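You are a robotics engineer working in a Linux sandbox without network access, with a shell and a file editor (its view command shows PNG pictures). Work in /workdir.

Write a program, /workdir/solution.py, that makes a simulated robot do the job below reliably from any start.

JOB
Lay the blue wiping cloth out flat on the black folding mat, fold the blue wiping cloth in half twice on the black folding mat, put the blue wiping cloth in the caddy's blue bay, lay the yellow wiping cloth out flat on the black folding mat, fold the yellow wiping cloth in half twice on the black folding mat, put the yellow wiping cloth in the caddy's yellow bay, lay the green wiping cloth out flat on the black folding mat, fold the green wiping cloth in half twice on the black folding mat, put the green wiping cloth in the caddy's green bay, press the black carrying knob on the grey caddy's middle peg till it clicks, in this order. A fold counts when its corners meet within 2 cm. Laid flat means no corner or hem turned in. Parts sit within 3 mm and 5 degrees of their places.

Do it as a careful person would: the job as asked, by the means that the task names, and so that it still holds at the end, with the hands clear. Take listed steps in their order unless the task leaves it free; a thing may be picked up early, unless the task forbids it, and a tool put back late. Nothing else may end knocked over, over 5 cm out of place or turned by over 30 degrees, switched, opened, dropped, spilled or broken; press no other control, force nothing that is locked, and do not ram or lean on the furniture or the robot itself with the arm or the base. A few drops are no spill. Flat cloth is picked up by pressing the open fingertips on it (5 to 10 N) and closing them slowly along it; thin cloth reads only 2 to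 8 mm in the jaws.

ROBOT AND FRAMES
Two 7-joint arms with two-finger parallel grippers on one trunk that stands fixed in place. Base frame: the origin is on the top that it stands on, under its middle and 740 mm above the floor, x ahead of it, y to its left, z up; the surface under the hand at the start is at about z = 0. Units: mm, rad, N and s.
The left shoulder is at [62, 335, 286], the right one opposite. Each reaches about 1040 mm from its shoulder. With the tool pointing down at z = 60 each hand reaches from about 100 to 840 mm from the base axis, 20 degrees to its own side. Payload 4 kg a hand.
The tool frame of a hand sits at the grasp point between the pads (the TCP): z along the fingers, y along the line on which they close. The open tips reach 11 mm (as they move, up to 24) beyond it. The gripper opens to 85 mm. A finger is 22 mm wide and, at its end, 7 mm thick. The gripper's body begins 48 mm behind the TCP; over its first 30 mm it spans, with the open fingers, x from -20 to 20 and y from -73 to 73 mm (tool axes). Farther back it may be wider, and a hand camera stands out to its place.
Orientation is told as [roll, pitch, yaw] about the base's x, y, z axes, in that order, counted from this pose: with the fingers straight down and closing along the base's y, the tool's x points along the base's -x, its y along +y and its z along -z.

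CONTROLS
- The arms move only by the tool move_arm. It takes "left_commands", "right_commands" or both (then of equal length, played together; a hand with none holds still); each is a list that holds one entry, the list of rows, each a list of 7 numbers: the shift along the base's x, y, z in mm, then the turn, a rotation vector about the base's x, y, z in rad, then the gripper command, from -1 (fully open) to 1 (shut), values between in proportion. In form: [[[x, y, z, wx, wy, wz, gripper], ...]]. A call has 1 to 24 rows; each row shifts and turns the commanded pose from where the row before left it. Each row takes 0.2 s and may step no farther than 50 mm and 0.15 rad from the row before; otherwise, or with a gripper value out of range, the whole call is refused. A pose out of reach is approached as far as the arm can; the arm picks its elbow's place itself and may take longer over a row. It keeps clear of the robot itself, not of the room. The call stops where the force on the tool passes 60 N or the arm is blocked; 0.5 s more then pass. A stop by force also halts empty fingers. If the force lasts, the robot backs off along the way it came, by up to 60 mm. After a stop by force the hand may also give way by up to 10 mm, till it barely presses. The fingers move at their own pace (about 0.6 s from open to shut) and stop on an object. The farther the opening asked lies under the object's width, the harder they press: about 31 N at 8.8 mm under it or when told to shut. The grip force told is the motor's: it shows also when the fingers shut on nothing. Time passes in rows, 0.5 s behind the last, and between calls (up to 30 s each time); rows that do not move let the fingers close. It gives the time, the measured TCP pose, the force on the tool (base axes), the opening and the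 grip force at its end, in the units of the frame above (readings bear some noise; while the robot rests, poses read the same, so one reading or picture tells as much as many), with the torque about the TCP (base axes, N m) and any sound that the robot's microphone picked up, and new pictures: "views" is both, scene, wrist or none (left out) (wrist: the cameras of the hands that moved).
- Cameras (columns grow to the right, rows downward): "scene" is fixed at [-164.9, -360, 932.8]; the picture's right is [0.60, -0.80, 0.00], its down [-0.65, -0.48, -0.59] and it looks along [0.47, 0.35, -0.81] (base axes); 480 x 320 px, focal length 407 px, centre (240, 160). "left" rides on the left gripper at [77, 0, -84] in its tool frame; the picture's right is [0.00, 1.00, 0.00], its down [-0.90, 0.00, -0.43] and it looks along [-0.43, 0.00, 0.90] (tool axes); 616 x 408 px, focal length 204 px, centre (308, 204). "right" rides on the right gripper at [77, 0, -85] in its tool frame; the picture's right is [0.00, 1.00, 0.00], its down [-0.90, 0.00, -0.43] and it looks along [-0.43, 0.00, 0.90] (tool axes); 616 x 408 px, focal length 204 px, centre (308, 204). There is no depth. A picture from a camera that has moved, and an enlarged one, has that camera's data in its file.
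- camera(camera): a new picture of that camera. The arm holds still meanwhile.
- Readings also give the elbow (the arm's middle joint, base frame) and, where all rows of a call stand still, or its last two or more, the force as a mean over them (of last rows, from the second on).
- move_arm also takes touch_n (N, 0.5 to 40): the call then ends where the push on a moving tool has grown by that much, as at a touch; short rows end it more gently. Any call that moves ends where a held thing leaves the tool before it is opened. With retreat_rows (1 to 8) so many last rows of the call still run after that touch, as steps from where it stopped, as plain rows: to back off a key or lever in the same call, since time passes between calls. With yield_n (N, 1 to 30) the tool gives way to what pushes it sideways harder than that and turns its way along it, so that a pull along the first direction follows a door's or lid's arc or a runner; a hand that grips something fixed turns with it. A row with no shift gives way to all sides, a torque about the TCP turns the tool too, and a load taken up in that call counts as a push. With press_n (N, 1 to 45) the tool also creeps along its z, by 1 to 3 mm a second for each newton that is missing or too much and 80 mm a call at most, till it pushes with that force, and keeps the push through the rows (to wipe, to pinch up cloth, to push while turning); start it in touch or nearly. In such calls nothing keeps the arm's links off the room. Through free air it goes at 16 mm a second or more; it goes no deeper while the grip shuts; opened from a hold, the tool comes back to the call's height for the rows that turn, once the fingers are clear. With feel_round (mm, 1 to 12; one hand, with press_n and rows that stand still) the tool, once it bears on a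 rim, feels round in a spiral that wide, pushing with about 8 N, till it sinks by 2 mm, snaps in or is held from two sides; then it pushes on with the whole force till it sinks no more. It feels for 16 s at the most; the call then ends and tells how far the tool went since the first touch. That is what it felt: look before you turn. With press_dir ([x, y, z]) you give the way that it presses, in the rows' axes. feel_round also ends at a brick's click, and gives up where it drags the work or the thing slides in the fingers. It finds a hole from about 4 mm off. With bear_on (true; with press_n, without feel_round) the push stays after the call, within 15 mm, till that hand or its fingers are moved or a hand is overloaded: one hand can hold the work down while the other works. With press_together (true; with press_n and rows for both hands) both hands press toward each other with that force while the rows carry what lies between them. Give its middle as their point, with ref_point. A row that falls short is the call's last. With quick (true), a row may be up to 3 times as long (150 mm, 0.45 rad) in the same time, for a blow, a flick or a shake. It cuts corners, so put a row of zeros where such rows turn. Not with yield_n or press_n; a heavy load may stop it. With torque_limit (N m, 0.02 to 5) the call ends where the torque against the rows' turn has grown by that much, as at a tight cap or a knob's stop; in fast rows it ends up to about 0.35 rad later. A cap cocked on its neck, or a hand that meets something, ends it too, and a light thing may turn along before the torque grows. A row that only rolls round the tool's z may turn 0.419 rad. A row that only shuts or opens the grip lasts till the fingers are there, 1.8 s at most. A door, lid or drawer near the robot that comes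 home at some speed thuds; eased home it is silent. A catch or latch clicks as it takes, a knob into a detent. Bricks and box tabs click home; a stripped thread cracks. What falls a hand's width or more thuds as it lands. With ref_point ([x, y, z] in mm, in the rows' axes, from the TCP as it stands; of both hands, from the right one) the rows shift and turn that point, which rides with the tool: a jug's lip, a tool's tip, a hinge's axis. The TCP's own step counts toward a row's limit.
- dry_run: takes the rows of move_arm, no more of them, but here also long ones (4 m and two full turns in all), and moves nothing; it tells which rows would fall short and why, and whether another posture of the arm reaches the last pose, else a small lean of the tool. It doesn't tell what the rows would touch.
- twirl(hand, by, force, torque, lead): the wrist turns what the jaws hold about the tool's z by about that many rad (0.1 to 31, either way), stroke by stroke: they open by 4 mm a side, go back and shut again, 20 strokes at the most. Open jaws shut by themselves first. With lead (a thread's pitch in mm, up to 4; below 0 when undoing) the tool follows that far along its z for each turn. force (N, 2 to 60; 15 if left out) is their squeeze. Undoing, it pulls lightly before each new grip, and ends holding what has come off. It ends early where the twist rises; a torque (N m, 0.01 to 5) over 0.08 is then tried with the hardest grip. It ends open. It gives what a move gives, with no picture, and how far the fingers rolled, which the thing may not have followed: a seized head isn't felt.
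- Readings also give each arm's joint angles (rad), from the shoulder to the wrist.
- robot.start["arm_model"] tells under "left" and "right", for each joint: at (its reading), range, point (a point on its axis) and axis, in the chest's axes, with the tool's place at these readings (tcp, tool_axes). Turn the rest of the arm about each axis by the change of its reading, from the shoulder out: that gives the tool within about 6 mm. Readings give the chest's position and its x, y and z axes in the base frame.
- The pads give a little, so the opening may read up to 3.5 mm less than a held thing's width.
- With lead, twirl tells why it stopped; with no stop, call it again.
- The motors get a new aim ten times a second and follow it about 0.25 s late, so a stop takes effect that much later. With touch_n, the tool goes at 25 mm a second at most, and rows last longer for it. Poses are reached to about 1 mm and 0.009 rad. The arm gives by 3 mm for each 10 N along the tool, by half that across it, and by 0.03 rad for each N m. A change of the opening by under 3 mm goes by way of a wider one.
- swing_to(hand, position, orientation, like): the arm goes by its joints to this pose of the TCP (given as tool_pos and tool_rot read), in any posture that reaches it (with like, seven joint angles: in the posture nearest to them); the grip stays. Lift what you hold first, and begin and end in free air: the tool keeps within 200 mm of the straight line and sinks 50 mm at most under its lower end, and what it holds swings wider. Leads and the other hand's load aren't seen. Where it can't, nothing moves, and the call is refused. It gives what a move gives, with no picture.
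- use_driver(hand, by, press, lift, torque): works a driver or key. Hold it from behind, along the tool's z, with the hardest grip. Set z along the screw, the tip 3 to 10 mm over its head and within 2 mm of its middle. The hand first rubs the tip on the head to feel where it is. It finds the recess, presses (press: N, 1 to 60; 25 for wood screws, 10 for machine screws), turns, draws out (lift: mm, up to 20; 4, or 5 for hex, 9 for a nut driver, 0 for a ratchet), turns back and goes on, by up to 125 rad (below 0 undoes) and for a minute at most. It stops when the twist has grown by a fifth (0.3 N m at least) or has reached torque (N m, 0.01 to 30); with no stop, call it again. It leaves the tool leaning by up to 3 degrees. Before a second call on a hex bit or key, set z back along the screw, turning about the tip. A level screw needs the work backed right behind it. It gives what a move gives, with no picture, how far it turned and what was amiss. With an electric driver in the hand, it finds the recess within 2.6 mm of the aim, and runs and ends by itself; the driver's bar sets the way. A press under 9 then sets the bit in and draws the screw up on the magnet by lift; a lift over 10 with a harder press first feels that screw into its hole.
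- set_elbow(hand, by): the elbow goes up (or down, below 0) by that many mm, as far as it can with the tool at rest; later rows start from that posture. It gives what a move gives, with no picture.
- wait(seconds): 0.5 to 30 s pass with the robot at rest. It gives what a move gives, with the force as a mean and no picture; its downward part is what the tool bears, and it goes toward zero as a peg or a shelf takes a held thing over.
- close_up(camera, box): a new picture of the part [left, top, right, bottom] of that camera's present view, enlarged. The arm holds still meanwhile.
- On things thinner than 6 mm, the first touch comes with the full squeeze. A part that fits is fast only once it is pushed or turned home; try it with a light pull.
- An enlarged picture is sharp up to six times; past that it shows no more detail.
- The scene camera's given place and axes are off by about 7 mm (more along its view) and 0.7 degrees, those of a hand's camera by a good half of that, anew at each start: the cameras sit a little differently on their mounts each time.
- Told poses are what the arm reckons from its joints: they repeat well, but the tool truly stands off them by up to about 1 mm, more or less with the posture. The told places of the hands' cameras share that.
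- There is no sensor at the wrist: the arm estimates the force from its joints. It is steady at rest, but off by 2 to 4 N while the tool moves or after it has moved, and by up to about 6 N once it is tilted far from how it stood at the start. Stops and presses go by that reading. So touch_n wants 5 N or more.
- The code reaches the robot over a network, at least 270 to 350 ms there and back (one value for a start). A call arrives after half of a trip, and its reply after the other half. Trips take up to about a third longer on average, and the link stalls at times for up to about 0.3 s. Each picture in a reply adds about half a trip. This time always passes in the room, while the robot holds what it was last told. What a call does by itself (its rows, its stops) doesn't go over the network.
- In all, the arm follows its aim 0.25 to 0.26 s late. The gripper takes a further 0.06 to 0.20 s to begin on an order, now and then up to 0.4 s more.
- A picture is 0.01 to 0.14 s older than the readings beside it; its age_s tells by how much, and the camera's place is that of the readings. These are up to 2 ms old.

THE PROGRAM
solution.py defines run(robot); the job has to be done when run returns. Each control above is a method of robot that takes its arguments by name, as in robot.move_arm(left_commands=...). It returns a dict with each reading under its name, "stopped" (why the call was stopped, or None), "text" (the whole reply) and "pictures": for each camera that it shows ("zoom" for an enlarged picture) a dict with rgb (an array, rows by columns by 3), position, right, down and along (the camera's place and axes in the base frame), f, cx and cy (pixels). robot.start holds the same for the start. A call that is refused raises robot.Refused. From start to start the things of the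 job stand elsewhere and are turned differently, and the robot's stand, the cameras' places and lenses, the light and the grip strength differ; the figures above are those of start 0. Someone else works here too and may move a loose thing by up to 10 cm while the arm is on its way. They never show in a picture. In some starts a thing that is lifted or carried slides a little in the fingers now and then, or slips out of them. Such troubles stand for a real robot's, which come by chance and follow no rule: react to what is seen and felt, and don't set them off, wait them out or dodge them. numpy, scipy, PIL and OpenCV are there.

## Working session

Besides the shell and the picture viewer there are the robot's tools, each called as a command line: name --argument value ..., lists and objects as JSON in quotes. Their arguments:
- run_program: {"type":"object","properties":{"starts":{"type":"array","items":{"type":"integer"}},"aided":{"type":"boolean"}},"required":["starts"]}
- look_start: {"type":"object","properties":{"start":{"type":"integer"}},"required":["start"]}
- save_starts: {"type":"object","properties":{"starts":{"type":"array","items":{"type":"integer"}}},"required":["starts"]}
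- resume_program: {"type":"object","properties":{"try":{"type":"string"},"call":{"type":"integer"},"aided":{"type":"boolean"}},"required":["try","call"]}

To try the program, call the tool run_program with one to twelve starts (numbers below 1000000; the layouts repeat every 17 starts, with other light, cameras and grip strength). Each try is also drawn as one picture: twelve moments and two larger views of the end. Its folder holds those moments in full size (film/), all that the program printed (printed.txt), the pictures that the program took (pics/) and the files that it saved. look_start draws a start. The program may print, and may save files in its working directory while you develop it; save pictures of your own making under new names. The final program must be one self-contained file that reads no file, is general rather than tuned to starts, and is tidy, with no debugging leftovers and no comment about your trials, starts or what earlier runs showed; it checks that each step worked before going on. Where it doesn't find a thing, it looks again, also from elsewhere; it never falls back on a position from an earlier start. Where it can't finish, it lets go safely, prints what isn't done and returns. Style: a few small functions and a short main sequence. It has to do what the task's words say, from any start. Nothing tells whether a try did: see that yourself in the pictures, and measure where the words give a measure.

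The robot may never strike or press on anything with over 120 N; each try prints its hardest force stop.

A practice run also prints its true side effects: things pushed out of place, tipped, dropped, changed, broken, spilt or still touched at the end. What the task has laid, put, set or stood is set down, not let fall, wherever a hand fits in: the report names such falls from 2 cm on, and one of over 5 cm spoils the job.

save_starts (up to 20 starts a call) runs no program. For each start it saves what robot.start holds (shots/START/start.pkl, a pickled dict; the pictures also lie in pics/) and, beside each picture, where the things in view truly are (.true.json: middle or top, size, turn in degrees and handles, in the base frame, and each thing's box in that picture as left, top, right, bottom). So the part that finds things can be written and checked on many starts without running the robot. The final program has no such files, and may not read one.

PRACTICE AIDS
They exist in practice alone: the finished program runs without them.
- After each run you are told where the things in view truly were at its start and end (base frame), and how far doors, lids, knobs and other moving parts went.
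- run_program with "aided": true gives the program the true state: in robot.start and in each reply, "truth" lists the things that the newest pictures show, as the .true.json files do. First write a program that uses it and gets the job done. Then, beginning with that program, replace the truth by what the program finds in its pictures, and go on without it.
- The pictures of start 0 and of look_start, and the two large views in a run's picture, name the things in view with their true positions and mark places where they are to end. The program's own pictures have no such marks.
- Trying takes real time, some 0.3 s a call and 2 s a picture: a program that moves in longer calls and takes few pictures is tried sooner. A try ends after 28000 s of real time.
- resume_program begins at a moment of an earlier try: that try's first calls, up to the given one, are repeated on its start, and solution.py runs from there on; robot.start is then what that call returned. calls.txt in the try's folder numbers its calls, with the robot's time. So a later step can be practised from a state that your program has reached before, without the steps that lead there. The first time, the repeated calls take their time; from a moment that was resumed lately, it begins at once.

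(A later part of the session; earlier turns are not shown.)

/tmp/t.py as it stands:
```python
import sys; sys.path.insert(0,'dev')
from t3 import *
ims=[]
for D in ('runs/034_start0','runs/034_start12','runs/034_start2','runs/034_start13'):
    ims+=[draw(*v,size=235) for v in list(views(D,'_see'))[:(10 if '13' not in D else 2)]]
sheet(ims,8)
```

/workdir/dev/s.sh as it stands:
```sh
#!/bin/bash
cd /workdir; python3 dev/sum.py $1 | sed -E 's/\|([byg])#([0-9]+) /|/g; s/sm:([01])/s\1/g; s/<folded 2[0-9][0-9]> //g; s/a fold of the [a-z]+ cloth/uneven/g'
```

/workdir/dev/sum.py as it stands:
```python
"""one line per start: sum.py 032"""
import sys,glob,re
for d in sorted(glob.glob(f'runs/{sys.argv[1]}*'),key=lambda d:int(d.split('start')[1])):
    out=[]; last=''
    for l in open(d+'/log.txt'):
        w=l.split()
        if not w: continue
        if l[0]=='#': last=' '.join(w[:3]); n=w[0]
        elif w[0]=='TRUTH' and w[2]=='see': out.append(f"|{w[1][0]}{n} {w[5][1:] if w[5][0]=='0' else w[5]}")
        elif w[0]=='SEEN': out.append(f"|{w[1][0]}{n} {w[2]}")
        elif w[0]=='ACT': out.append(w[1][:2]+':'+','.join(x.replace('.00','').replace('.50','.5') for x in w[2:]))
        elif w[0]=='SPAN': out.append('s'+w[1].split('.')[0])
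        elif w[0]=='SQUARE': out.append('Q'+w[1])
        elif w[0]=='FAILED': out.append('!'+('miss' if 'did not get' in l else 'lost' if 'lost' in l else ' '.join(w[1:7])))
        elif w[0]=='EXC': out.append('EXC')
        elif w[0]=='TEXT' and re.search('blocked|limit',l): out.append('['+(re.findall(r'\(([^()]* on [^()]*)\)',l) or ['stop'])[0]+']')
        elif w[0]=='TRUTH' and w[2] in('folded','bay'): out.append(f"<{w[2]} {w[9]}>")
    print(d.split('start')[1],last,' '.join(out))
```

```bash
cd /workdir; cat src/d_cloth.py
```

```text
# ---------------------------------------------------------------- handling cloth

def hover(hands, spots, gap, lean=np.zeros(2)):
    """Brings each hand over its spot (place, yaw); the left turns first and then comes in from its side."""
    for hand in HANDS:
        if hand not in spots or (hand == "left" and len(spots) == 2):
            park(hands, hand)
    for hand in sorted(spots, reverse=True):
        place, yaw = spots[hand]
        if hand == "left" and len(spots) == 2:
            hands.travel(hand, np.array([place[0], max(place[1], spots["right"][0][1] + 260)]), 150, yaw, gap, -lean)
            hands.move({hand: [hands.to(hand, place, 90)]})
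        else:
            hands.travel(hand, place, 90, yaw, gap, lean)


def closing_yaw(hand, place, way):
    """The handier of the two yaws at which the fingers close along that way."""
    return min(bearing(across(way)), bearing(-across(way)), key=lambda yaw: abs(wrist_turn(hand, place, yaw) - 2.8))


def knead(hands, which, gaps, z=4.0, drift=np.zeros(2)):
    """Presses the fingertips on what lies under them and takes them slowly through these gaps."""
    steps = [hands.aim[which[0]][6]] * 2
    for gap in gaps + 2 * gaps[-1:]:
        steps += [*np.linspace(steps[-1], gap, round(abs(gap - steps[-1]) / 7) + 1)[1:], gap]
    heights = z - np.maximum(shortening(np.array(steps)) - min(steps[0], 2), 0)
    hands.move({hand: [hands.to(hand, z=heights[0] + up) for up in (20, 0)] for hand in which}, step=35, least=2)
    hands.move({hand: [hands.to(hand, hands.place(hand) + gap * drift + row % 2 * 1.5 * heading(hands.aim[hand][3]),
                                heights[row], gap=gap) for row, gap in enumerate(steps)] for hand in which}, press_n=7)


def pinch(hands, which, z=4.0):
    knead(hands, which, [0], z)
    dbg('PINCHED', [hands.opening(h) for h in which], [hands.reading[h + '_finger_force'] for h in which])  #D
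    if not hands.holding(which):
        raise Missed("the fingers did not get the cloth")


def carry(hands, paths, step):
    if not hands.move(paths, step=step) or not hands.holding(paths):
        dbg('LOST', [hands.opening(h) for h in paths], [hands.reading[h + '_finger_force'] for h in paths])  #D
        raise Missed("a hand lost its hold or was stopped on the way")


def drape(hands, ends, way, course):
    """Lowers what hangs from the hands while drawing it that way, through points (distance to the end, height)."""
    paths = {hand: [hands.to(hand, end - way * back, z) for back, z in course] for hand, end in ends.items()}
    carry(hands, {hand: path[:1] for hand, path in paths.items()}, 22)
    tr('up')  #D
    carry(hands, {hand: path[1:] for hand, path in paths.items()}, 20)


def let_go(hands, which, gap=44):
    """Opens the fingers and takes them up."""
    paths = {hand: [hands.to(hand, z=hands.aim[hand][2] + up, gap=gap) for up in (2, 30, 100)] for hand in which}
    if not hands.move(paths, least=3):
        hands.move({hand: path[1:] for hand, path in paths.items()}, least=3)


def set_down(hands):
    """After a step went wrong: lowers whatever is still held and lets go of it."""
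    busy = [hand for hand in HANDS if hands.aim[hand][6] < 1]
    high = [hand for hand in busy if hands.aim[hand][2] > 25]
    if any(hands.holding([hand]) for hand in high):
        hands.move({hand: [hands.to(hand, z=min(70, hands.aim[hand][2]))] for hand in high}, step=30)
        hands.move({hand: [hands.to(hand, z=20)] for hand in high}, step=5, touch_n=8)
    if busy:
        let_go(hands, busy)


# ---------------------------------------------------------------- laying out flat

def clearance(poses):
    """The room between two upright hands, each given as (x, y, yaw)."""
    discs = np.array([[0, 0, 55], [0, 52, 18], [0, -52, 18], [-82, 0, 22]])
    a, b = (pose[:2] + discs[:, :2] @ [heading(pose[2]), across(heading(pose[2]))] for pose in poses)
    return (length(a[:, None] - b) - discs[:, 2:] - discs[:, 2]).min()


def plan_lift(bench, grips, way):
    """For an edge in each hand: the cost and the courses that bring the hands side by side, ready to draw that way."""
    spots = {hand: grip[0] for hand, grip in grips.items()}
    chord, middle = spots["left"] - spots["right"], (spots["left"] + spots["right"]) / 2
    turn = np.arctan2(chord[0], chord[1])
    if abs(turn) > 1.85 or any(length(spots[hand] - SHOULDER[hand][:2]) > 700 for hand in HANDS):
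        return None
    parts = np.linspace(0, 1, 5)
    middles = np.linspace(middle, bench.work - 60 * way, 5)
    halves = heading(bearing(chord) + parts * turn).T * length(chord) / 2
    options = {hand: [] for hand in HANDS}
    for hand, skew, flip in itertools.product(HANDS, (0, 0.3, -0.3, 0.6, -0.6), (0, np.pi)):
        edge, places = bearing(grips[hand][1]), middles + SIGN[hand] * halves
        untwist = (bearing(across(way)) - edge - turn + np.pi) % (2 * np.pi) - np.pi
        yaws = wrist_yaw(hand, spots[hand], edge + skew + flip) + parts * (turn + np.clip(untwist, -1, 1))
        visited = np.r_[places, [places[-1] - 180 * way, places[-1] + 160 * way]] - SHOULDER[hand][:2]
        wrist = SIGN[hand] * (np.r_[yaws, yaws[-1], yaws[-1]] - bearing(visited.T))
        lean = within_reach(hand, np.r_[spots[hand], 0, 0, 0, 0, 0])[4:6]
        tilt = abs(cross(heading(yaws[0]), lean))
        if abs(wrist - np.pi).max() < np.pi - 0.3 and tilt < 0.12 and length(lean) < 0.4:
            options[hand].append((abs(skew) + 6 * tilt + 0.05 * abs(wrist[0] - 2.2), np.c_[places, yaws]))
    pairs = sorted(itertools.product(*options.values()), key=lambda pair: pair[0][0] + pair[1][0])
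    for (cost_left, left), (cost_right, right) in pairs:
        if min(map(clearance, zip(left, right))) > 14:
            return cost_left + cost_right + 0.3 * abs(turn), way, {"left": left, "right": right}
    return None


def likely_hems(cloth):
    """Stretches of the outline, as (promise, first point, last point), that may be one hem of the cloth."""
    count = len(cloth.ring)
    for first, last in itertools.permutations(cloth.corners, 2):
        distance, arc = length(first.point - last.point), (last.index - first.index) % count
        full = np.interp(distance, (152, 215, 236), (0, 0.45, 1))
        fits = 0.03 if distance > SIDE + 12 else 0.2 + 1.8 * min(1, distance / arc) ** 14 * full
        if 140 < arc < 0.55 * count:
            yield (first.trust + 0.05) * (last.trust + 0.05) * fits, first.index + 21, first.index + arc - 21
    for corner, arc in itertools.product(cloth.corners, (150, -150, 175, -175, 200, -200)):
        straight = length(cloth.ring[(corner.index + arc) % count] - corner.point) / abs(arc)
        promise = (corner.trust + 0.05) * 0.35 * min(straight, 1) ** 6 * np.sqrt(abs(arc) / 200)
        yield promise, *sorted((corner.index + 21 * np.sign(arc), corner.index + arc))


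def choose_lift(bench, cloth, held_last, chance):
    """The most promising lift that the hands can do, as (way, courses, length between the hands if it shows)."""
    best, least = None, 0.015 if cloth.spread < 0.42 and len(held_last) != 1 else 0.0005
    for promise, first, last in sorted(likely_hems(cloth), reverse=True):
        grips = cloth.grip(first), cloth.grip(last)
        promise *= (1, 0.6, 0.05 if cloth.spread < 0.85 else 0.3)[sum(any(length(place - old) < 55 for old in held_last) for place, _ in grips)]
        if promise < least or min(abs(place - bench.caddy).max() for place, _ in grips) < 205:
            continue
        for order, way in ((grips, -X), (grips[::-1], X)):
            lift = plan_lift(bench, dict(zip(HANDS, order)), way)
            worth = lift and promise * np.exp(-0.4 * lift[0]) * chance.uniform(0.7, 1)
            if lift and worth > least:
                span = length(grips[0][0] - grips[1][0])
                best, least = (way, lift[2], span if span > max(190, 0.95 * (last - first)) else None), worth
                note = promise, lift[0], grips[0][0], grips[1][0], span, last - first  #D
    if best: dbg('PAIR', *note)  #D
    return best


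def shake(hands):
    swings = (50, -50, 50, -50, 50, -50, 50, -50, -50, 50, 50, 0, 0, 0, 0, 0)
    carry(hands, {hand: [hands.to(hand, hands.place(hand) + swing * X) for swing in swings] for hand in HANDS}, 125)


def lift_and_lay(hands, bench, way, courses, span):
    """Lifts the cloth by two points of an edge, lays it out and tells where it let go.

    The lower hem lands beside the mat, whose edge then catches and opens whatever is tucked under."""
    hover(hands, {hand: (course[0, :2], course[0, 2]) for hand, course in courses.items()}, 44)
    pinch(hands, HANDS)
    carry(hands, {hand: [hands.to(hand, pose[:2], z, pose[2]) for pose, z in zip(course, (110, 200, 250, 275, 285))]
                  for hand, course in courses.items()}, 35)
    if span is None:
        hands.move({hand: [hands.to(hand, bench.work - 60 * way + SIGN[hand] * 135 * Y)] for hand in HANDS},
                   step=4, touch_n=5)
        span = length(hands.place("left") - hands.place("right")) - 6
    dbg('SPAN', span, way); tr('up')  #D
    if span > 260 and hands.holding(["right"]):
        let_go(hands, ["left"])
        park(hands, "left")
        return trail(hands, bench)
    if V['shake']:  #D
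        shake(hands)
    landing = (bench.mat.centre - bench.work) @ way - bench.mat.size[0] / 2 - 50
    for course in ([(landing, 245), (landing, 200)],
                   [(landing + 65, 150), (landing + 135, 90), (landing + 185, 52), (65, 35), (100, V['endz'])]):
        carry(hands, {hand: [hands.to(hand, bench.work + ahead * way + SIGN[hand] * span / 2 * Y, z)
                             for ahead, z in course] for hand in HANDS}, 22)
    let_go(hands, HANDS)
    return [hands.place(hand) for hand in HANDS]


def trail(hands, bench):
    """Lets the cloth hang from the right hand and draws it out slantwise over the mat."""
    way = unit(Y - X)
    end, place = bench.work + 135 * way, hands.place("right")
    turn = np.clip(wrist_turn("right", place, hands.aim["right"][3]), 1.2, 5)
    carry(hands, {"right": [hands.to("right", z=max(200, hands.aim["right"][2])),
                            hands.to("right", end - 310 * way, 350, 0.5 - turn)]}, 35)
    drape(hands, {"right": end}, way, [(313, 308), (263, 284), (110, 199), (33, 101), (0, 8)])
    let_go(hands, ["right"])
    return [end]


def draw_onto_mat(hands, bench, cloth, chance):
    """Takes the cloth by one corner; slides it onto the mat, or lays it anew if it is there already."""
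    toward = np.zeros(2) if bench.mat.holds(cloth.centre, -20) else unit(bench.work - cloth.centre)

    def promise(choice):
        place, way = cloth.grip(choice[1])
        lean = within_reach("right", np.r_[place, 0, 0, 0, 0, 0])[4:6]
        awkward = 6 * abs(cross(way, lean)) + length(lean) + 3 * (abs(place - bench.caddy).max() < 205)
        return choice[0] + (place - cloth.centre) @ toward / 150 - awkward + chance.uniform(0, 0.3)

    choices = [(corner.trust, corner.index + side) for corner in cloth.corners for side in (21, -21)]
    place, way = cloth.grip(max(choices + [(0.1, index) for index in range(0, len(cloth.ring), 30)], key=promise)[1])
    hover(hands, {"right": (place, closing_yaw("right", place, across(way)))}, 44)
    pinch(hands, ["right"], 3)
    if not toward.any():
        return trail(hands, bench)
    end = bench.work + 105 * toward
    yaw = np.clip(hands.aim["right"][3], -5, -0.3)
    carry(hands, {"right": [hands.to("right", place + 20 * toward, V['low']), hands.to("right", end - 20 * toward, V['low'], yaw),
                            hands.to("right", end, 12, yaw)]}, 25)
    let_go(hands, ["right"])
    return [end]


def smooth(hands, bench, corners, goals):
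    """Presses on the tips of two opposite corners with the shut fingers and strokes them to their places."""
    def on_mat(corner):
        places = corner.front + np.arange(11, 120)[:, None] * corner.inward
        return places[bench.mat.holds(places, -3).argmax()]

    pairs = dict(zip(HANDS, sorted(zip(corners, goals), key=lambda pair: -pair[1][1])))
    hover(hands, {hand: (on_mat(corner), SIGN[hand] * QUARTER) for hand, (corner, _) in pairs.items()}, 0)
    hands.move({hand: [hands.to(hand, z=25), hands.to(hand, z=5)] for hand in HANDS}, step=35, least=2)
    hands.move({hand: [hands.to(hand), hands.to(hand, hands.place(hand) + goal - corner.ideal - corner.inward)]
                for hand, (corner, goal) in pairs.items()}, step=8, least=3, press_n=6)
    hands.move({hand: [hands.to(hand, z=110)] for hand in HANDS})


def open_flap(hands, bench, corner, on_top):
    """Opens a corner that is turned in, and presses its crease flat.

    A flap on top is swept out by one finger while the other pins the cloth. A small one underneath is scooped up,
    and stays behind when the fingers open again."""
    fold, inward, depth = corner.front, corner.inward, np.clip(corner.missing, 14, 30)
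    hand = "left" if fold[1] > bench.work[1] + 60 else "right"
    yaw = closing_yaw(hand, fold, inward)
    if on_top:
        hover(hands, {hand: (fold + (depth + 20) * inward, yaw)}, 0, -0.05 * inward)
        knead(hands, [hand], [min(2 * depth + 28, 80)], drift=-inward / 2)
    else:
        hover(hands, {hand: (fold + inward, yaw)}, 32)
        knead(hands, [hand], [8, 36])
    hands.move({hand: [hands.to(hand, z=30)] + [hands.to(hand, fold, z, gap=0) for z in (30, 30, 9, 2, 2, 60)]},
               least=2)


class Square:
    """A cloth that lies nearly open: its corners, matched to their places on the mat."""

    def __init__(self, bench, cloth, corners):
        self.goals = bench.work + SIDE / 2 * np.array([[1, 1], [-1, 1], [-1, -1], [1, -1]]) @ bench.mat.axes
        self.corners = min((corners[k:] + corners[:k] for k in range(4)),
                           key=lambda order: length([corner.ideal for corner in order] - self.goals).sum())
        self.points = points = np.array([corner.ideal for corner in self.corners])
        self.dent = cloth.dent(corners)
        sides, diagonals = length(points - np.roll(points, 1, 0)), length(points[:2] - points[2:])
        self.misses = length(points - self.goals).reshape(2, 2).sum(0) - diagonals
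        self.placed = (sides.min() > SIDE - 9 and diagonals.min() > 1.414 * SIDE - 10 and abs(cloth.box.angle) < 0.15
                       and bench.mat.holds(cloth.ring, -4).all() and all(corner.sharp for corner in corners))
        self.flat = self.placed and cloth.spread > 0.96 and self.dent[0] < 6
        dbg('SQUARE', sum(c.sharp for c in corners), sides, diagonals, length(points - self.goals), cloth.spread, cloth.creases[:, 2].max(), 'dent', self.dent[0], [c.feat for c in self.corners])  #D

    def untucked(self, cloth, held):
        """Whether nothing seems to lie underneath, where pressing would crease it, after a lay by these points."""
        def clean(hem, slack):
            corners = [self.corners[slot] for slot in hem]
            return (length(corners[0].ideal - corners[1].ideal) > SIDE - slack
                    and all(corner.sharp or cloth.shows_flap(corner) for corner in corners))

        order = np.argsort(length(self.points - np.mean(held, axis=0)))
        return cloth.spread > 0.88 and clean(order[2:], 11) and (clean(order[:2], 16) or length(held[0] - held[-1]) > 187)


def touch_up(hands, bench, cloth, square, done, chance):
    """Does the next thing that a nearly open cloth needs, if any is left; done lists what it has had so far."""
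    blunt = [slot for slot, corner in enumerate(square.corners) if not corner.sharp]
    for slot in blunt:
        corner, had = square.corners[slot], [deed for deed, slots in done if slot in slots]
        shows = cloth.shows_flap(corner)
        if had[-1:] == ["smoothed"] or (not had and shows and corner.missing > 12):
            cures = ["swept", "scooped"] if shows or chance.random() < 0.2 else ["scooped", "swept"]
            cure = next((cure for cure in cures if cure not in had), None)
            if not cure or (cure == "scooped" and corner.missing > 13):
                return False
            done.append((cure, [slot]))
            dbg('ACT', 'top' if cure == 'swept' else 'under', slot, int(corner.missing), int(shows))  #D
            open_flap(hands, bench, corner, cure == "swept")
            return True
    if len(done) > 11 or [deed for deed, _ in done[-3:]] == 3 * ["smoothed"]:
        return False
    first = max((0, 1), key=lambda k: square.misses[k] + 25 * (k in blunt or k + 2 in blunt)
                - 200 * (done[-1:] == [("smoothed", [k, k + 2])]))
    done.append(("smoothed", [first, first + 2]))
    dbg('ACT smooth', first)  #D
    smooth(hands, bench, square.corners[first::2], square.goals[first::2])
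    return True


def lay_flat(hands, bench, colour, chance):
    """Works on the cloth till it lies flat and square on the mat, and returns its corners."""
    done, held, doubts = [], [], 0
    for _ in range(V['rounds']):
        tag(colour + '_see', colour)  #D
        cloth = bench.see_cloth(colour)
        corners = cloth.square()
        tr('see'); vary_lay(); tag('')  #D
        square = corners and Square(bench, cloth, corners)
        if square and square.flat:
            return square.points
        try:
            ready = square and (done or not held or square.untucked(cloth, held) or doubts > 1 and cloth.spread > 0.88)
            doubts = 0 if ready else doubts + (cloth.spread > 0.88)
            if ready and touch_up(hands, bench, cloth, square, done, chance):
                continue
            lift = bench.mat.holds(cloth.centre, 10) and choose_lift(bench, cloth, [] if done else held, chance)
            dbg('ACT', *(('lift', V['endz'], V['shake']) if lift else ('draw', V['low'])))  #D
            done = []
            held = lift_and_lay(hands, bench, *lift) if lift else draw_onto_mat(hands, bench, cloth, chance)
        except (Failed, hands.robot.Refused) as trouble:
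            dbg('FAILED', trouble)  #D
            set_down(hands)
    raise Failed(f"the {colour} cloth would not lie flat")
```

```bash
cd /workdir; cat dev/t14.py; for t in 13 14; do sed -i "s/^\( *\)w=l.split()/\1w=l.split()\n\1if 'TRUTH knob' in l: continue/" dev/t$t.py; done; python3 dev/t14.py 089; dev/s.sh 089 | cut -c1-260
```

```text
import glob,sys,numpy as np
for d in sorted(glob.glob(f'runs/{sys.argv[1]}*')):
    k=0
    for l in open(d+'/log.txt'):
        w=l.split()
        if 'ACT fold' in l: k=1
        if k and 'TRUTH' in l: c=np.array(eval(w[3]),float)
        if k==1 and 'TRUTH' in l and w[2]=='up': u=c
        if k==1 and 'TRUTH' in l and w[2]=='folded':
            o=np.argsort(c[:,1]); r=sorted(o[:2],key=lambda i:-u[i,0]); le=sorted(o[2:],key=lambda i:-u[i,0]); order=[le[0],le[1],r[1],r[0]]; k=2
        if 'ACT stow' in l: k=3; out=[d.split('start')[1],*w[2:]]
        if k==3 and w[0] in('PINCHED','CLAMP','GRIP'): out+=[w[1]]
        if k==3 and 'TRUTH' in l and w[2] in('pinch','clamp','comb','laid','bay'):
            e=(c[order][1:]-c[order][0]).round().astype(int)
            out+=['|',w[2][0]]+[','.join(map(str,v)) for v in e]
            if w[2]=='bay':
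                if len(sys.argv)<3 or out[1] in sys.argv[2]: print(*out)
                k=0
11 10 20 56 1.50 2.40 | c 0,3,0 0,-8,3 -1,-8,8 | l 8,-2,0 -7,-1,3 -7,0,9 | b 8,-2,0 -7,-1,3 -7,0,9
14 10 20 56 2.40 2.80 | c -1,4,1 12,-6,3 10,-11,3 | l 9,-1,0 -2,-15,3 -6,-13,3 | b 9,-1,-1 -2,-15,2 -6,-13,2
15 13 20 42 2.00 2.80 | c -5,-8,8 13,0,4 15,-15,14 | l -5,0,9 3,-18,6 -15,-14,14 | b -5,1,7 3,-17,5 -16,-13,13
16 13 20 56 1.70 2.30 | c 1,2,2 3,0,5 7,8,5 | l 14,-3,6 11,-5,7 19,-8,7 | b 14,-3,4 10,-5,6 18,-8,6
16 13 20 56 0.00 3.20 2.30 | c 0,5,1 0,5,6 -5,-6,9 | l 7,0,1 8,-1,6 -5,2,8 | b 7,0,1 8,-1,6 -5,1,8
23 13 20 42 0.00 1.60 2.40 | c 1,2,1 21,2,4 20,-1,13 | l 3,-2,4 2,-24,4 -2,-20,13 | b 3,-2,4 2,-24,4 -2,-20,12
28 13 20 56 2.00 2.40 | c -1,2,1 8,13,2 6,9,3 | l 8,-2,2 15,-12,2 12,-10,3 | b 8,-2,1 15,-12,2 12,-10,3
28 13 20 42 2.40 2.40 | c 0,-1,0 16,22,-2 12,13,4 | l 0,-1,1 6,-13,22 4,-9,17 | b 0,-1,1 6,-12,20 4,-9,15
28 10 20 56 1.60 2.40 | c -2,0,1 -9,8,4 -6,1,5 | l 2,0,1 9,5,5 2,3,5 | b 2,0,1 9,5,5 2,3,5
28 13 20 42 2.00 2.80 | c -4,-2,0 -4,9,0 -9,1,5 | l 1,-1,0 -1,7,2 -14,-17,-19 | b 1,-1,0 -1,7,2 -14,-17,-19
3 10 20 42 3.60 2.80 | c -4,6,2 -11,2,5 -12,-2,6 | l 6,2,-1 4,6,7 1,7,8 | b 7,2,0 5,6,7 1,7,8
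3 10 20 42 0.00 0.00 4.10 3.60 | c -1,3,0 1,-2,5 -3,-12,9 | l 16,3,9 14,1,16 3,6,19 | b 16,3,9 14,0,18 1,7,17
31 10 20 56 2.10 2.80 | c -2,2,1 16,-5,5 13,-5,6 | l 5,0,1 -3,-19,6 -3,-16,7 | b 5,0,1 -3,-19,6 -3,-16,7
31 10 20 42 2.40 2.40 | c -9,-1,1 -1,3,0 -9,-3,2 | l -6,3,3 -2,2,2 -7,6,12 | b -3,4,0 0,2,4 -5,7,-1
31 10 20 56 3.10 2.40 | c -5,-1,5 1,6,2 -2,3,4 | l -6,-4,10 7,-3,7 1,0,11 | b -4,-2,7 7,-3,2 3,-1,5
5 13 20 56 0.00 1.60 2.40 | c 0,-5,1 12,-4,7 11,-8,7 | l -3,-2,1 0,-17,7 -9,-10,6 | b -3,-3,1 0,-18,7 -9,-12,5
5 13 20 56 1.60 2.40 | c 0,-1,2 17,1,7 13,0,9 | l 7,-4,1 8,-21,7 4,-14,8 | b 7,-4,1 8,-21,6 4,-14,8
5 10 20 42 2.00 2.80 | c -3,4,2 14,-6,12 14,-5,14 | l 0,8,-2 -26,3,-1 -25,4,-2 | b 0,8,-2 -26,3,-1 -25,4,-2
7 10 20 56 1.90 2.90 | c 3,3,0 17,-7,6 9,-13,3 | l 1,-1,-1 -6,-20,5 -12,-10,1 | b 1,-1,-1 -6,-20,5 -12,-10,1
7 10 20 42 0.00 1.90 2.90 | c 4,0,0 18,-3,9 15,-12,7 | l -1,-1,-1 -3,-19,9 -13,-14,5 | b -1,-1,-1 -2,-19,7 -12,-14,5
7 13 20 42 1.90 2.90 | c -3,0,2 13,-10,6 16,-7,6 | l 2,2,-2 -19,-8,-3 -23,0,-3 | b 2,2,-1 -19,-8,-2 -23,0,-2
2 #471 [1951] t=1266.6 |.44 li:10,1 s203 |.63 li:10,1 s181 |.88 Q2 to:3,13,1 |.88 Q4 s1 |.95 Q4 s0 |.96 Q4 s1 |.99 Q4 li:10,1 s193 |.85 Q2 li:10,1 s194 |.93 Q2 li:10,1 !lost |.93 Q3 s0 |.98 Q3 to:2,10,1 |.98 Q3 s0 |.98 Q4 s1 |.99 Q3 un:2,10,1 |.97 Q3 s0 |.99 Q
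3 #551 [2501] t=1463.7 |.41 li:10,1 !lost |.46 li:10,1 s252 |.55 li:10,1 !lost |.55 li:10,1 s126 |.93 Q4 li:10,1 !lost |.94 Q3 to:0,12,1 |.95 Q4 s0 |.99 Q4 fo:1.5 <folded 13> !uneven |.27 li:10,1 s134 |.36 li:10,1 s154 |.72 li:10,1 s199 |.95 Q4 s0 |.99 Q3 un:0
5 #497 [2514] t=1408.9 |.42 li:10,1 !lost |.42 li:10,1 s139 |.86 li:10,1 s194 |.97 Q2 li:10,1 s183 |.85 Q1 li:10,1 s180 |.95 Q1 li:10,1 s185 |.92 Q2 s0 |.99 Q2 un:0,9,0 |.97 li:10,1 s193 |.91 Q1 li:10,1 s171 |.92 Q4 s1 |.98 Q3 s0 |.97 Q3 un:2,4,0 |.97 Q4 fo:1.
7 #439 [2228] t=1255.9 |.41 li:10,1 s208 |.90 Q3 s1 |.85 Q4 s0 |.92 Q4 s1 |.87 Q4 li:10,1 s201 |.97 Q4 s0 |1.00 Q4 fo:1.5 <folded 10> st:10,20,56 <bay 20> |.39 dr:60 |.59 li:10,1 s182 |.83 Q3 li:10,1 s197 |.98 Q4 s1 |1.00 Q4 s0 |1.00 Q4 fo:3 <folded 13> st:10,
8 #457 [2315] t=1269.2 |.44 li:10,1 s138 |.67 li:10,1 s184 |.94 Q3 s1 |.96 Q3 s0 |1.00 Q4 fo:1.5 [stop] !a move was stopped: stopped in |.26 li:10,1 s127 |.27 li:10,1 s210 !lost |.21 dr:60 |.26 li:10,1 s150 |.34 li:10,1 s147 |.65 li:10,1 s191 |.86 Q4 li:10,1 s
11 #491 [2387] t=1269.9 |.40 li:10,1 !lost |.45 li:10,1 s154 |.85 li:10,1 s128 |.92 Q3 li:10,1 s191 |.94 Q3 s0 |.96 Q4 s1 |.96 Q4 s0 |.99 Q4 fo:3 <folded 11> st:10,20,56 <bay 15> |.46 dr:60 |.52 li:10,1 s195 |.84 Q3 li:10,1 s171 |.80 Q3 li:10,1 s179 |.94 Q3 li
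14 #466 [2334] t=1331.1 |.40 li:10,1 s135 |.80 li:10,1 s198 |.97 Q4 s0 |1.00 Q4 fo:3 <folded 7> st:13,20,42 [forearm on something outside] !a move was stopped: stopped in |.27 dr:60 |.51 li:10,1 s196 |.73 li:10,1 !lost |.75 li:10,1 s183 |.92 Q2 li:10,1 s201 |.
15 #450 [2425] t=1276.5 |.34 li:10,1 s257 |.48 li:10,1 s134 |.90 Q2 li:10,1 s190 |.92 Q2 li:10,1 s174 |.93 Q4 s0 |.94 li:10,1 s190 |.95 li:10,1 s188 |.94 Q1 to:1,12,1 |.94 Q2 s0 |.95 Q3 s1 |.98 Q3 un:3,9,0 |.97 Q3 s1 |.99 Q3 to:3,11,0 |.98 Q4 fo:1.5 <folded 18
16 #448 [2309] t=1250.8 |.43 li:10,1 s220 |.75 li:10,1 s197 |.91 li:10,1 s201 |.96 Q3 to:0,12,1 |.96 Q4 s0 |1.00 Q4 fo:3 <folded 80> !uneven |.27 dr:60 |.29 li:10,1 !lost |.26 li:10,1 s179 |.27 li:10,1 s229 |.31 li:10,1 s185 |.32 li:10,1 s264 |.44 li:10,1 s214
23 #468 [2413] t=1265.8 |.32 li:10,1 s217 |.61 li:10,1 s201 |.95 Q3 s1 |1.00 Q4 fo:1.5 <folded 7> st:13,20,42 <bay 24> |.43 dr:60 |.43 li:10,1 s181 |.70 li:10,1 s192 |.77 li:10,1 s191 |.90 Q3 s1 |.94 Q4 s0 |.93 Q3 li:10,1 !lost |.95 Q2 li:10,1 s204 |.89 Q3 li:
28 #471 [2548] t=1338.1 |.40 li:10,1 s196 |.85 Q2 li:10,1 s201 |.91 Q4 s0 |.97 Q4 fo:3 <folded 17> st:13,20,56 <bay 19> |.46 dr:60 |.56 li:10,1 s199 |.97 Q4 s0 |1.00 Q4 fo:1.5 <folded 21> st:13,20,42 <bay 13> !the yellow cloth does not lie |.35 li:10,1 s130 |.
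31 #440 [2449] t=1301.5 |.40 li:10,1 s142 |.74 li:10,1 s201 |.97 Q4 s0 |1.00 Q4 fo:1.5 <folded 8> st:10,20,56 <bay 20> !the blue cloth does not lie |.49 li:10,1 s207 |.52 li:10,1 s147 |.52 li:10,1 s200 |.62 li:10,1 s201 |.93 Q3 s1 |.96 Q4 s0 |.97 Q4 s1 |1.00 Q
```

```bash
cd /workdir; cat dev/res.py dev/x.sh dev/y.sh dev/build.sh; ls dev; cat dev/proxy.py
```

```text
def resume(robot):
    """hands and bench from the truth, for resumed experiments"""
    g=Hands(robot)
    for h in HANDS:
        r=g.reading; g.aim[h][3]=bearing(g.place(h)-SHOULDER[h][:2])+SIGN[h]*(np.pi-r[h+'_joint angles'][6]); g.aim[h][6]=0 if r[h+'_finger_force']>3 else r[h+'_opening']; g.aim[h]=g.measured(h)
    robot.camera(camera='scene')
    b=Bench.__new__(Bench); b.hands=g; m=np.array(true('black fold')['top'][:2])
    b.mat=Box(m+np.array([[166,150],[-166,150],[-166,-150],[166,-150.]])); b.work=m+np.clip([360,-85]-m,-12,[25,10]); b.caddy=np.array([m[0],248.])
    b.bays=dict(blue=np.array([-82.5,-82.5]),yellow=np.array([-82.5,82.5]),green=np.array([82.5,-82.5]))
    b.axes=np.eye(2)
    for h,e in V.get('cal',{}).items(): g.camera_error[h]=np.array(e,float)
    vary_lay(); vary_fold()
    return g,b
def closeup(g,p,t,h='right',rad=50):
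    g.travel(h,np.array(p[:2],float)+heading(g.aim[h][3])*25,75,g.aim[h][3],85); tag(t); g.picture(h,np.r_[p[:2],5],rad); tag('')
def own(): return np.array(true(_ST['name'])['own_corners'])[:,:2]
def scene(g,p,t='z',r=45):
    c=g.robot.camera(camera='scene')['pictures']['scene'] if 'sc' not in V else V['sc']; V['sc']=c
    d=np.array(p,float)-c['position']; u=240+c['f']*(d@c['right'])/(d@c['along']); v=160+c['f']*(d@c['down'])/(d@c['along'])
    tag(t); g.robot.close_up(camera='scene',box=[int(u-r*1.2),int(v-r),int(u+r*1.2),int(v+r)]); tag('')
def shot(hands,h='left'):
    tag('z'); hands.robot.camera(camera=h); tag('')
#!/bin/bash
cd /workdir; cat dev/res.py dev/$1.py > /tmp/e.py; dev/build.sh /tmp/e.py
#!/bin/bash
cd /workdir; d=$(ls -d runs/[0-9]* | tail -1); grep -v '^#' $d/log.txt | sed '/EXC/,$d' | cut -c1-170; tail -2 $d/log.txt | cut -c1-150; rm -f v/a.png; W=${W:-360} python3 dev/m.py v/a.png ${1:-4} $(ls $d/c*.jpg | grep "_z\|bay\|${2:-zzz}"); date +%H:%M
#!/bin/bash
cd /workdir; cat src/[a-z]_*.py dev/vars.py $1 dev/proxy.py > solution.py; python3 -m py_compile solution.py && date
python3 /workdir/dev/lint.py
base.py
build.sh
data.py
e1.py
e10.py
e11.py
e12.py
e13.py
e14.py
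e15.py
e16.py
e17.py
e18.py
e19.py
e2.py
e20.py
e21.py
e22.py
e23.py
e24.py
e25.py
e3.py
e35.py
e36.py
e37.py
e38.py
e39.py
e4.py
e40.py
e41.py
e42.py
e43.py
e46.py
e47.py
e48.py
e5.py
e51.py
e52.py
e53.py
e54.py
e55.py
e57.py
e58.py
e59.py
e6.py
e60.py
e61.py
e62.py
e63.py
e64.py
e65.py
e68.py
e69.py
e7.py
e70.py
e74.py
e75.py
e76.py
e77.py
e78.py
e8.py
e80.py
e81.py
e82.py
e83.py
e86.py
e87.py
e9.py
ed.py
full.py
k.py
l2.sh
last.sh
lay.py
lint.py
m.py
montage.py
one.py
proxy.py
res.py
s.sh
show.sh
skip.py
sum.py
t1.py
t10.py
t11.py
t12.py
t13.py
t14.py
t2.py
t3.py
t4.py
t5.py
t6.py
t7.py
t8.py
t9.py
txt.py
vars.py
vis.py
x.sh
y.sh
z.sh


# ---- dev logging
import pickle as _pk, time as _tm, re as _re, traceback as _tb
_LOG = open('log.txt', 'w'); _REC = []; _ST = dict(n=0, tag='', name='blue', truth={}, t=0)
def _f(v):
    if isinstance(v, (np.ndarray, list, tuple)) and len(v) and not isinstance(v[0], (str, dict)):
        try: return str(np.round(np.asarray(v, float), 2 if np.abs(v).max() < 8 else 0).tolist()).replace('.0,', ',').replace('.0]', ']').replace(' ', '')
        except Exception: return str(v)
    return f'{v:.2f}' if isinstance(v, (float, np.floating)) else str(v)
def dbg(*a): print('  ', *map(_f, a), file=_LOG, flush=True)
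def tag(t, name=None):
    _ST['tag'] = t
    if name: _ST['name'] = name
def true(name):
    return next((t for n, t in _ST['truth'].items() if n.startswith(name)), None)
def tr(label):
    t = true(_ST['name'])
    if t and 'own_corners' in t:
        c = np.array(t['own_corners']); sp = max(np.linalg.norm(a - b) for a in c[:, :2] for b in c[:, :2])
        dbg('TRUTH', _ST['name'], label, c, 'open', t['lies_open'], 'top', int(t['top_z']), 'spread', int(sp), 'c', t['centre'], 't', int(_ST['t']))
    elif t: dbg('TRUTH', label, {k: v for k, v in t.items() if k not in ('box', 'size', 'name')})
class _Proxy:
    def __init__(s, robot):
        s.r = robot; s.start = robot.start; s.Refused = robot.Refused; s.t0 = _tm.time()
        _ST['truth'].update({t['name']: t for t in robot.start.get('truth') or []})
    def __getattr__(s, name):
        def call(**kw):
            _ST['n'] += 1; n = _ST['n']
            try: r = getattr(s.r, name)(**kw)
            except s.r.Refused as e:
                print(f'#{n} {name} REFUSED', str(e)[:300], file=_LOG, flush=True); raise
            _ST['truth'].update({t['name']: t for t in r.get('truth') or []}); _ST['t'] = r.get('t', _ST['t'])
            r2 = dict(r); r2['pictures'] = {}
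            for c, pic in (r.get('pictures') or {}).items():
                cv2.imwrite(f"c{n:03d}_{_ST['tag']}.jpg", pic['rgb'][:, :, ::-1], [1, 95]); r2['pictures'][c] = {k: v for k, v in pic.items() if k != 'rgb'}
            _REC.append((n, _ST['tag'], r2))
            hs = [h for h in ('left', 'right') if h + '_commands' in kw or kw.get('hand') == h]
            line = f"#{n} [{_tm.time() - s.t0:.0f}] t={_ST['t']} {name[:5]} {_ST['tag']} " + ' '.join(
                f"{h[0]}={_f(r[h + '_tool_pos'])} y{r[h + '_tool_rot'][2]:.1f} F{_f([int(x) for x in r[h + '_contact_force']])} o={r[h + '_opening']}/{r[h + '_finger_force']} e{_f(r[h + '_elbow'][:2])}" for h in hs)
            print(line, file=_LOG)
            for l in r['text'].split('\n'):
                if l.strip() and not _re.match(r'(left|right)_|t:|chest|taken|.*joints allow|.*has an f|stops so far|hardest press|.*changed by as much', l): print('   TEXT', l[:260], file=_LOG)
            _LOG.flush()
            return r
        return call
_run = run
def run(robot):
    global _RNG
    _RNG = np.random.default_rng(int(abs(sum(robot.start['left_tool_pos']) * 10 + sum(robot.start['right_tool_pos']) * 1000)))
    try: _run(_Proxy(robot))
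    except TimeoutError: pass
    except Exception:
        dbg('EXC', _tb.format_exc()); print(_tb.format_exc()[-400:])
    finally: _pk.dump(_REC, open('log.pkl', 'wb'))
```

```bash
cd /workdir; cat > dev/t15.py <<'E'
import glob,sys,numpy as np
for d in sorted(glob.glob(f'runs/{sys.argv[1]}*')):
    k=0
    for l in open(d+'/log.txt'):
        w=l.split()
        if 'TRUTH knob' in l: continue
        if 'ACT fold' in l: k=1
        if k and 'TRUTH' in l: c=np.array(eval(w[3]),float); top=w[7]
        if k==1 and 'TRUTH' in l and w[2]=='up': u=c
        if k==1 and 'TRUTH' in l and w[2]=='folded':
            o=np.argsort(c[:,1]); r=sorted(o[:2],key=lambda i:-u[i,0]); le=sorted(o[2:],key=lambda i:-u[i,0]); order=[le[0],le[1],r[1],r[0]]; k=2
        def off(): return ','.join(map(str,(c[order][2:].mean(0)-c[order][:2].mean(0)).round().astype(int)[:2]))
        if 'ACT stow' in l: k=3; out=[d.split('start')[1],*w[2:],'z'+top,off()]; b0=c[order][:2].mean(0)
        if k==3 and w[0] in('PINCHED','CLAMP','GRIP'): out+=['('+w[1][:3]+')']
        if k==3 and 'TRUTH' in l and w[2] in('grip','corner','in','clamp'):
            out+=['|',w[2][:2],off(),'b'+','.join(map(str,(c[order][:2].mean(0)-b0).round().astype(int)[:2]))]
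            if w[2]=='clamp': print(*out); k=0
E
python3 dev/t15.py 089
```

```text
11 10 20 56 z18 -2,-10 (1.5) | gr -1,-10 b14,-2 | co 1,-8 b20,-6 | in 2,-9 b19,-6 (2.4) | cl 0,-10 b19,-4
14 10 20 56 z16 1,-5 (2.4) | gr 10,-14 b0,-6 | co 14,-10 b2,-10 | in 15,-10 b1,-10 (2.8) | cl 12,-10 b7,4
15 13 20 42 z25 0,-4 (2.0) | gr 8,-9 b8,-6 | co 19,-3 b14,-8 | in 20,-2 b13,-8 (2.8) | cl 16,-4 b14,-2
15 13 20 56 z20 -6,6 (2.0) | gr -4,5 b8,-10 | co 0,7 b23,-6 | in -6,-5 b26,-8 (2.8) | cl -8,-3 b32,-5
16 13 20 56 z17 6,4 (1.7) | gr 6,2 b4,-6 | co 6,4 b16,-10 | in 6,4 b16,-10 (2.3) | cl 4,3 b24,0
16 13 20 56 z15 -2,-1 (0.0) | gr -1,-2 b0,0 (3.2) | gr 0,-4 b8,-10 | co 0,-3 b34,-8 | in 0,-2 b37,-8 (2.3) | cl -2,-3 b34,0
23 13 20 42 z19 -4,-4 (0.0) | gr -4,-4 b0,0 (1.6) | gr -4,-4 b13,0 | co 23,1 b14,1 | in 22,2 b12,0 (2.4) | cl 20,0 b12,6
28 13 20 56 z19 4,14 (2.0) | gr 5,10 b4,-10 | co 8,12 b18,-7 | in 8,12 b18,-7 (2.4) | cl 8,10 b18,3
28 13 20 42 z19 -2,15 (2.4) | gr 1,12 b9,-5 | co 16,20 b21,-4 | in 15,20 b23,-4 (2.4) | cl 14,18 b20,4
28 10 20 56 z16 -4,3 (1.6) | gr -6,2 b4,-9 | co -6,2 b12,-14 | in -6,2 b12,-14 (2.4) | cl -6,4 b15,-2
28 13 20 42 z22 -4,9 (2.0) | gr -4,8 b7,-9 | co -4,9 b14,-14 | in -4,8 b6,-12 (2.8) | cl -4,6 b10,-6
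3 10 20 42 z17 -10,-2 (3.6) | gr -8,-4 b2,-6 | co -8,-4 b16,-10 | in -8,-4 b16,-10 (2.8) | cl -10,-3 b21,0
3 10 20 42 z16 -2,-2 (0.0) | gr -2,-3 b0,0 (0.0) | gr -2,-4 b0,0 (4.1) | gr -1,-5 b7,-6 | co -1,-5 b32,-2 | in 1,-5 b35,-2 (3.6) | cl 0,-8 b40,10
31 10 20 56 z15 0,-6 (2.1) | gr 9,-12 b2,-6 | co 22,-4 b8,-10 | in 22,-4 b8,-10 (2.8) | cl 16,-6 b11,0
31 10 20 42 z20 0,1 (2.4) | gr 0,0 b11,-5 | co 0,0 b46,5 | in 1,0 b54,4 (2.4) | cl 0,0 b50,16
31 10 20 56 z21 0,4 (3.1) | gr -1,4 b6,-14 | co 3,6 b20,-14 | in 3,6 b20,-14 (2.4) | cl 2,5 b22,-4
5 13 20 56 z17 0,0 (0.0) | gr 0,0 b0,0 (1.6) | gr 6,-4 b2,-4 | co 12,0 b18,-5 | in 12,0 b18,-5 (2.4) | cl 12,-4 b18,4
5 13 20 56 z21 2,4 (1.6) | gr 8,0 b6,-2 | co 17,4 b15,-6 | in 17,4 b15,-6 (2.4) | cl 15,1 b15,0
5 10 20 42 z14 -2,-5 (2.0) | gr 8,-12 b1,-5 | co 20,-4 b9,-10 | in 19,-5 b8,-10 (2.8) | cl 16,-8 b12,3
7 10 20 56 z16 -2,-5 (1.9) | gr 4,-12 b4,-8 | co 15,-8 b8,-11 | in 14,-8 b8,-11 (2.9) | cl 12,-12 b9,-2
7 10 20 42 z19 -3,-6 (0.0) | gr -3,-6 b0,0 (1.9) | gr 1,-11 b4,-6 | co 14,-6 b8,-8 | in 14,-6 b8,-8 (2.9) | cl 14,-8 b12,3
7 13 20 42 z16 2,-3 (1.9) | gr 9,-12 b0,-3 | co 18,-5 b4,-9 | in 18,-4 b2,-10 (2.9) | cl 16,-8 b4,2
```

```bash
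cd /workdir; cat dev/e87.py; cat dev/one.py
```

```text
def run(robot):
    hands,bench=resume(robot); hand='right'
    C=dict(A=[(-12,3.8,30),(3,3.8,26),(9,14,16),(14,13,0)],B=[(-12,3.8,40),(8,3.8,22),(15,10,12),(21,11,0)],C=[(-12,3.4,44),(8,3.4,26),(14,12,20),(24,14,8),(27,12,0)])
    for err in ((0,0),(-4,0),(0,6),(4,-5)):
      for k in 'BCA':
        pack=bench.see_cloth('blue',radius=160); side,along=pack.box.axes
        edge,inward=pack.farthest(side-along),unit(along-side); edge=edge+err[0]*inward+err[1]*across(inward)
        c0=np.array(true('blue')['own_corners'])
        hover(hands, {hand: (edge, closing_yaw(hand, edge, inward))}, C[k][0][2], 0.3 * inward)
        hands.move({hand: [jaw(hands, hand, edge + ahead * inward, z, 0.3 * inward, gap) for ahead,z,gap in [(-12,25,C[k][0][2])]+C[k]+C[k][-1:]]}, least=3)
        o=hands.opening(hand); F=hands.reading['right_contact_force']; n=hands.place(hand); p0=hands.to(hand)
        hands.move({hand: [hands.to(hand, n + 12 * along - 10 * side, 70, lean=0.6 * along + 0.25 * side)]}, 15)
        scene(hands,np.r_[pack.centre,30]); o2=hands.opening(hand)
        hands.move({hand:[hands.to(hand,n-20*inward,14,lean=0.3*inward)]},15); let_go(hands,[hand],30)
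        hands.move({hand:[hands.to(hand,n-10*inward,z,lean=0,gap=0) for z in (50,20,7,7,60)]},least=2)
        robot.camera(camera='scene'); c=np.array(true('blue')['own_corners'])
        dbg(k,err,o,o2,F,'spread',*[int(np.linalg.norm(a[:,None]-a,axis=2).max()) for a in (c0,c)])
V['cal']=dict(right=[3.9,1.8,0.3],left=[3.6,1.4,-0.4])
V['tmax']=1100
def press_knob_on(h,b): pass
def dump(hands,bench,colour):
    for _ in range(3):
        try:
            cl=bench.see_cloth(colour); hover(hands,{'left':(cl.centre,QUARTER)},70); pinch(hands,['left'])
            bay=bench.caddy+bench.bays[colour]*[1,1]
            carry(hands,{'left':[hands.to('left',z=230),hands.to('left',bay,230),hands.to('left',bay,50)]},45); let_go(hands,['left']); return
        except Failed: set_down(hands)
def put_away(hands,bench,colour,chance):
    try:
        c=lay_flat(hands,bench,colour,chance); vary_fold(); fold_once(hands,c); fold_again(hands, see_folded(bench, colour, (SIDE / 2, SIDE + 4)), colour); pack = see_folded(bench, colour, (SIDE / 2, SIDE / 2))
        park(hands,'right'); label=bench.see_bay(colour, around(bench.caddy - 20 * Y, 70))
        stow(hands,bench,pack,label)
    except Failed as e:
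        dbg('FAILED',e); set_down(hands); return dump(hands,bench,colour)
    try: check_stowed(hands,colour,label)
    except Failed as e: dbg('FAILED',e)
V['colours']=['blue']; V['tmax']=330
```

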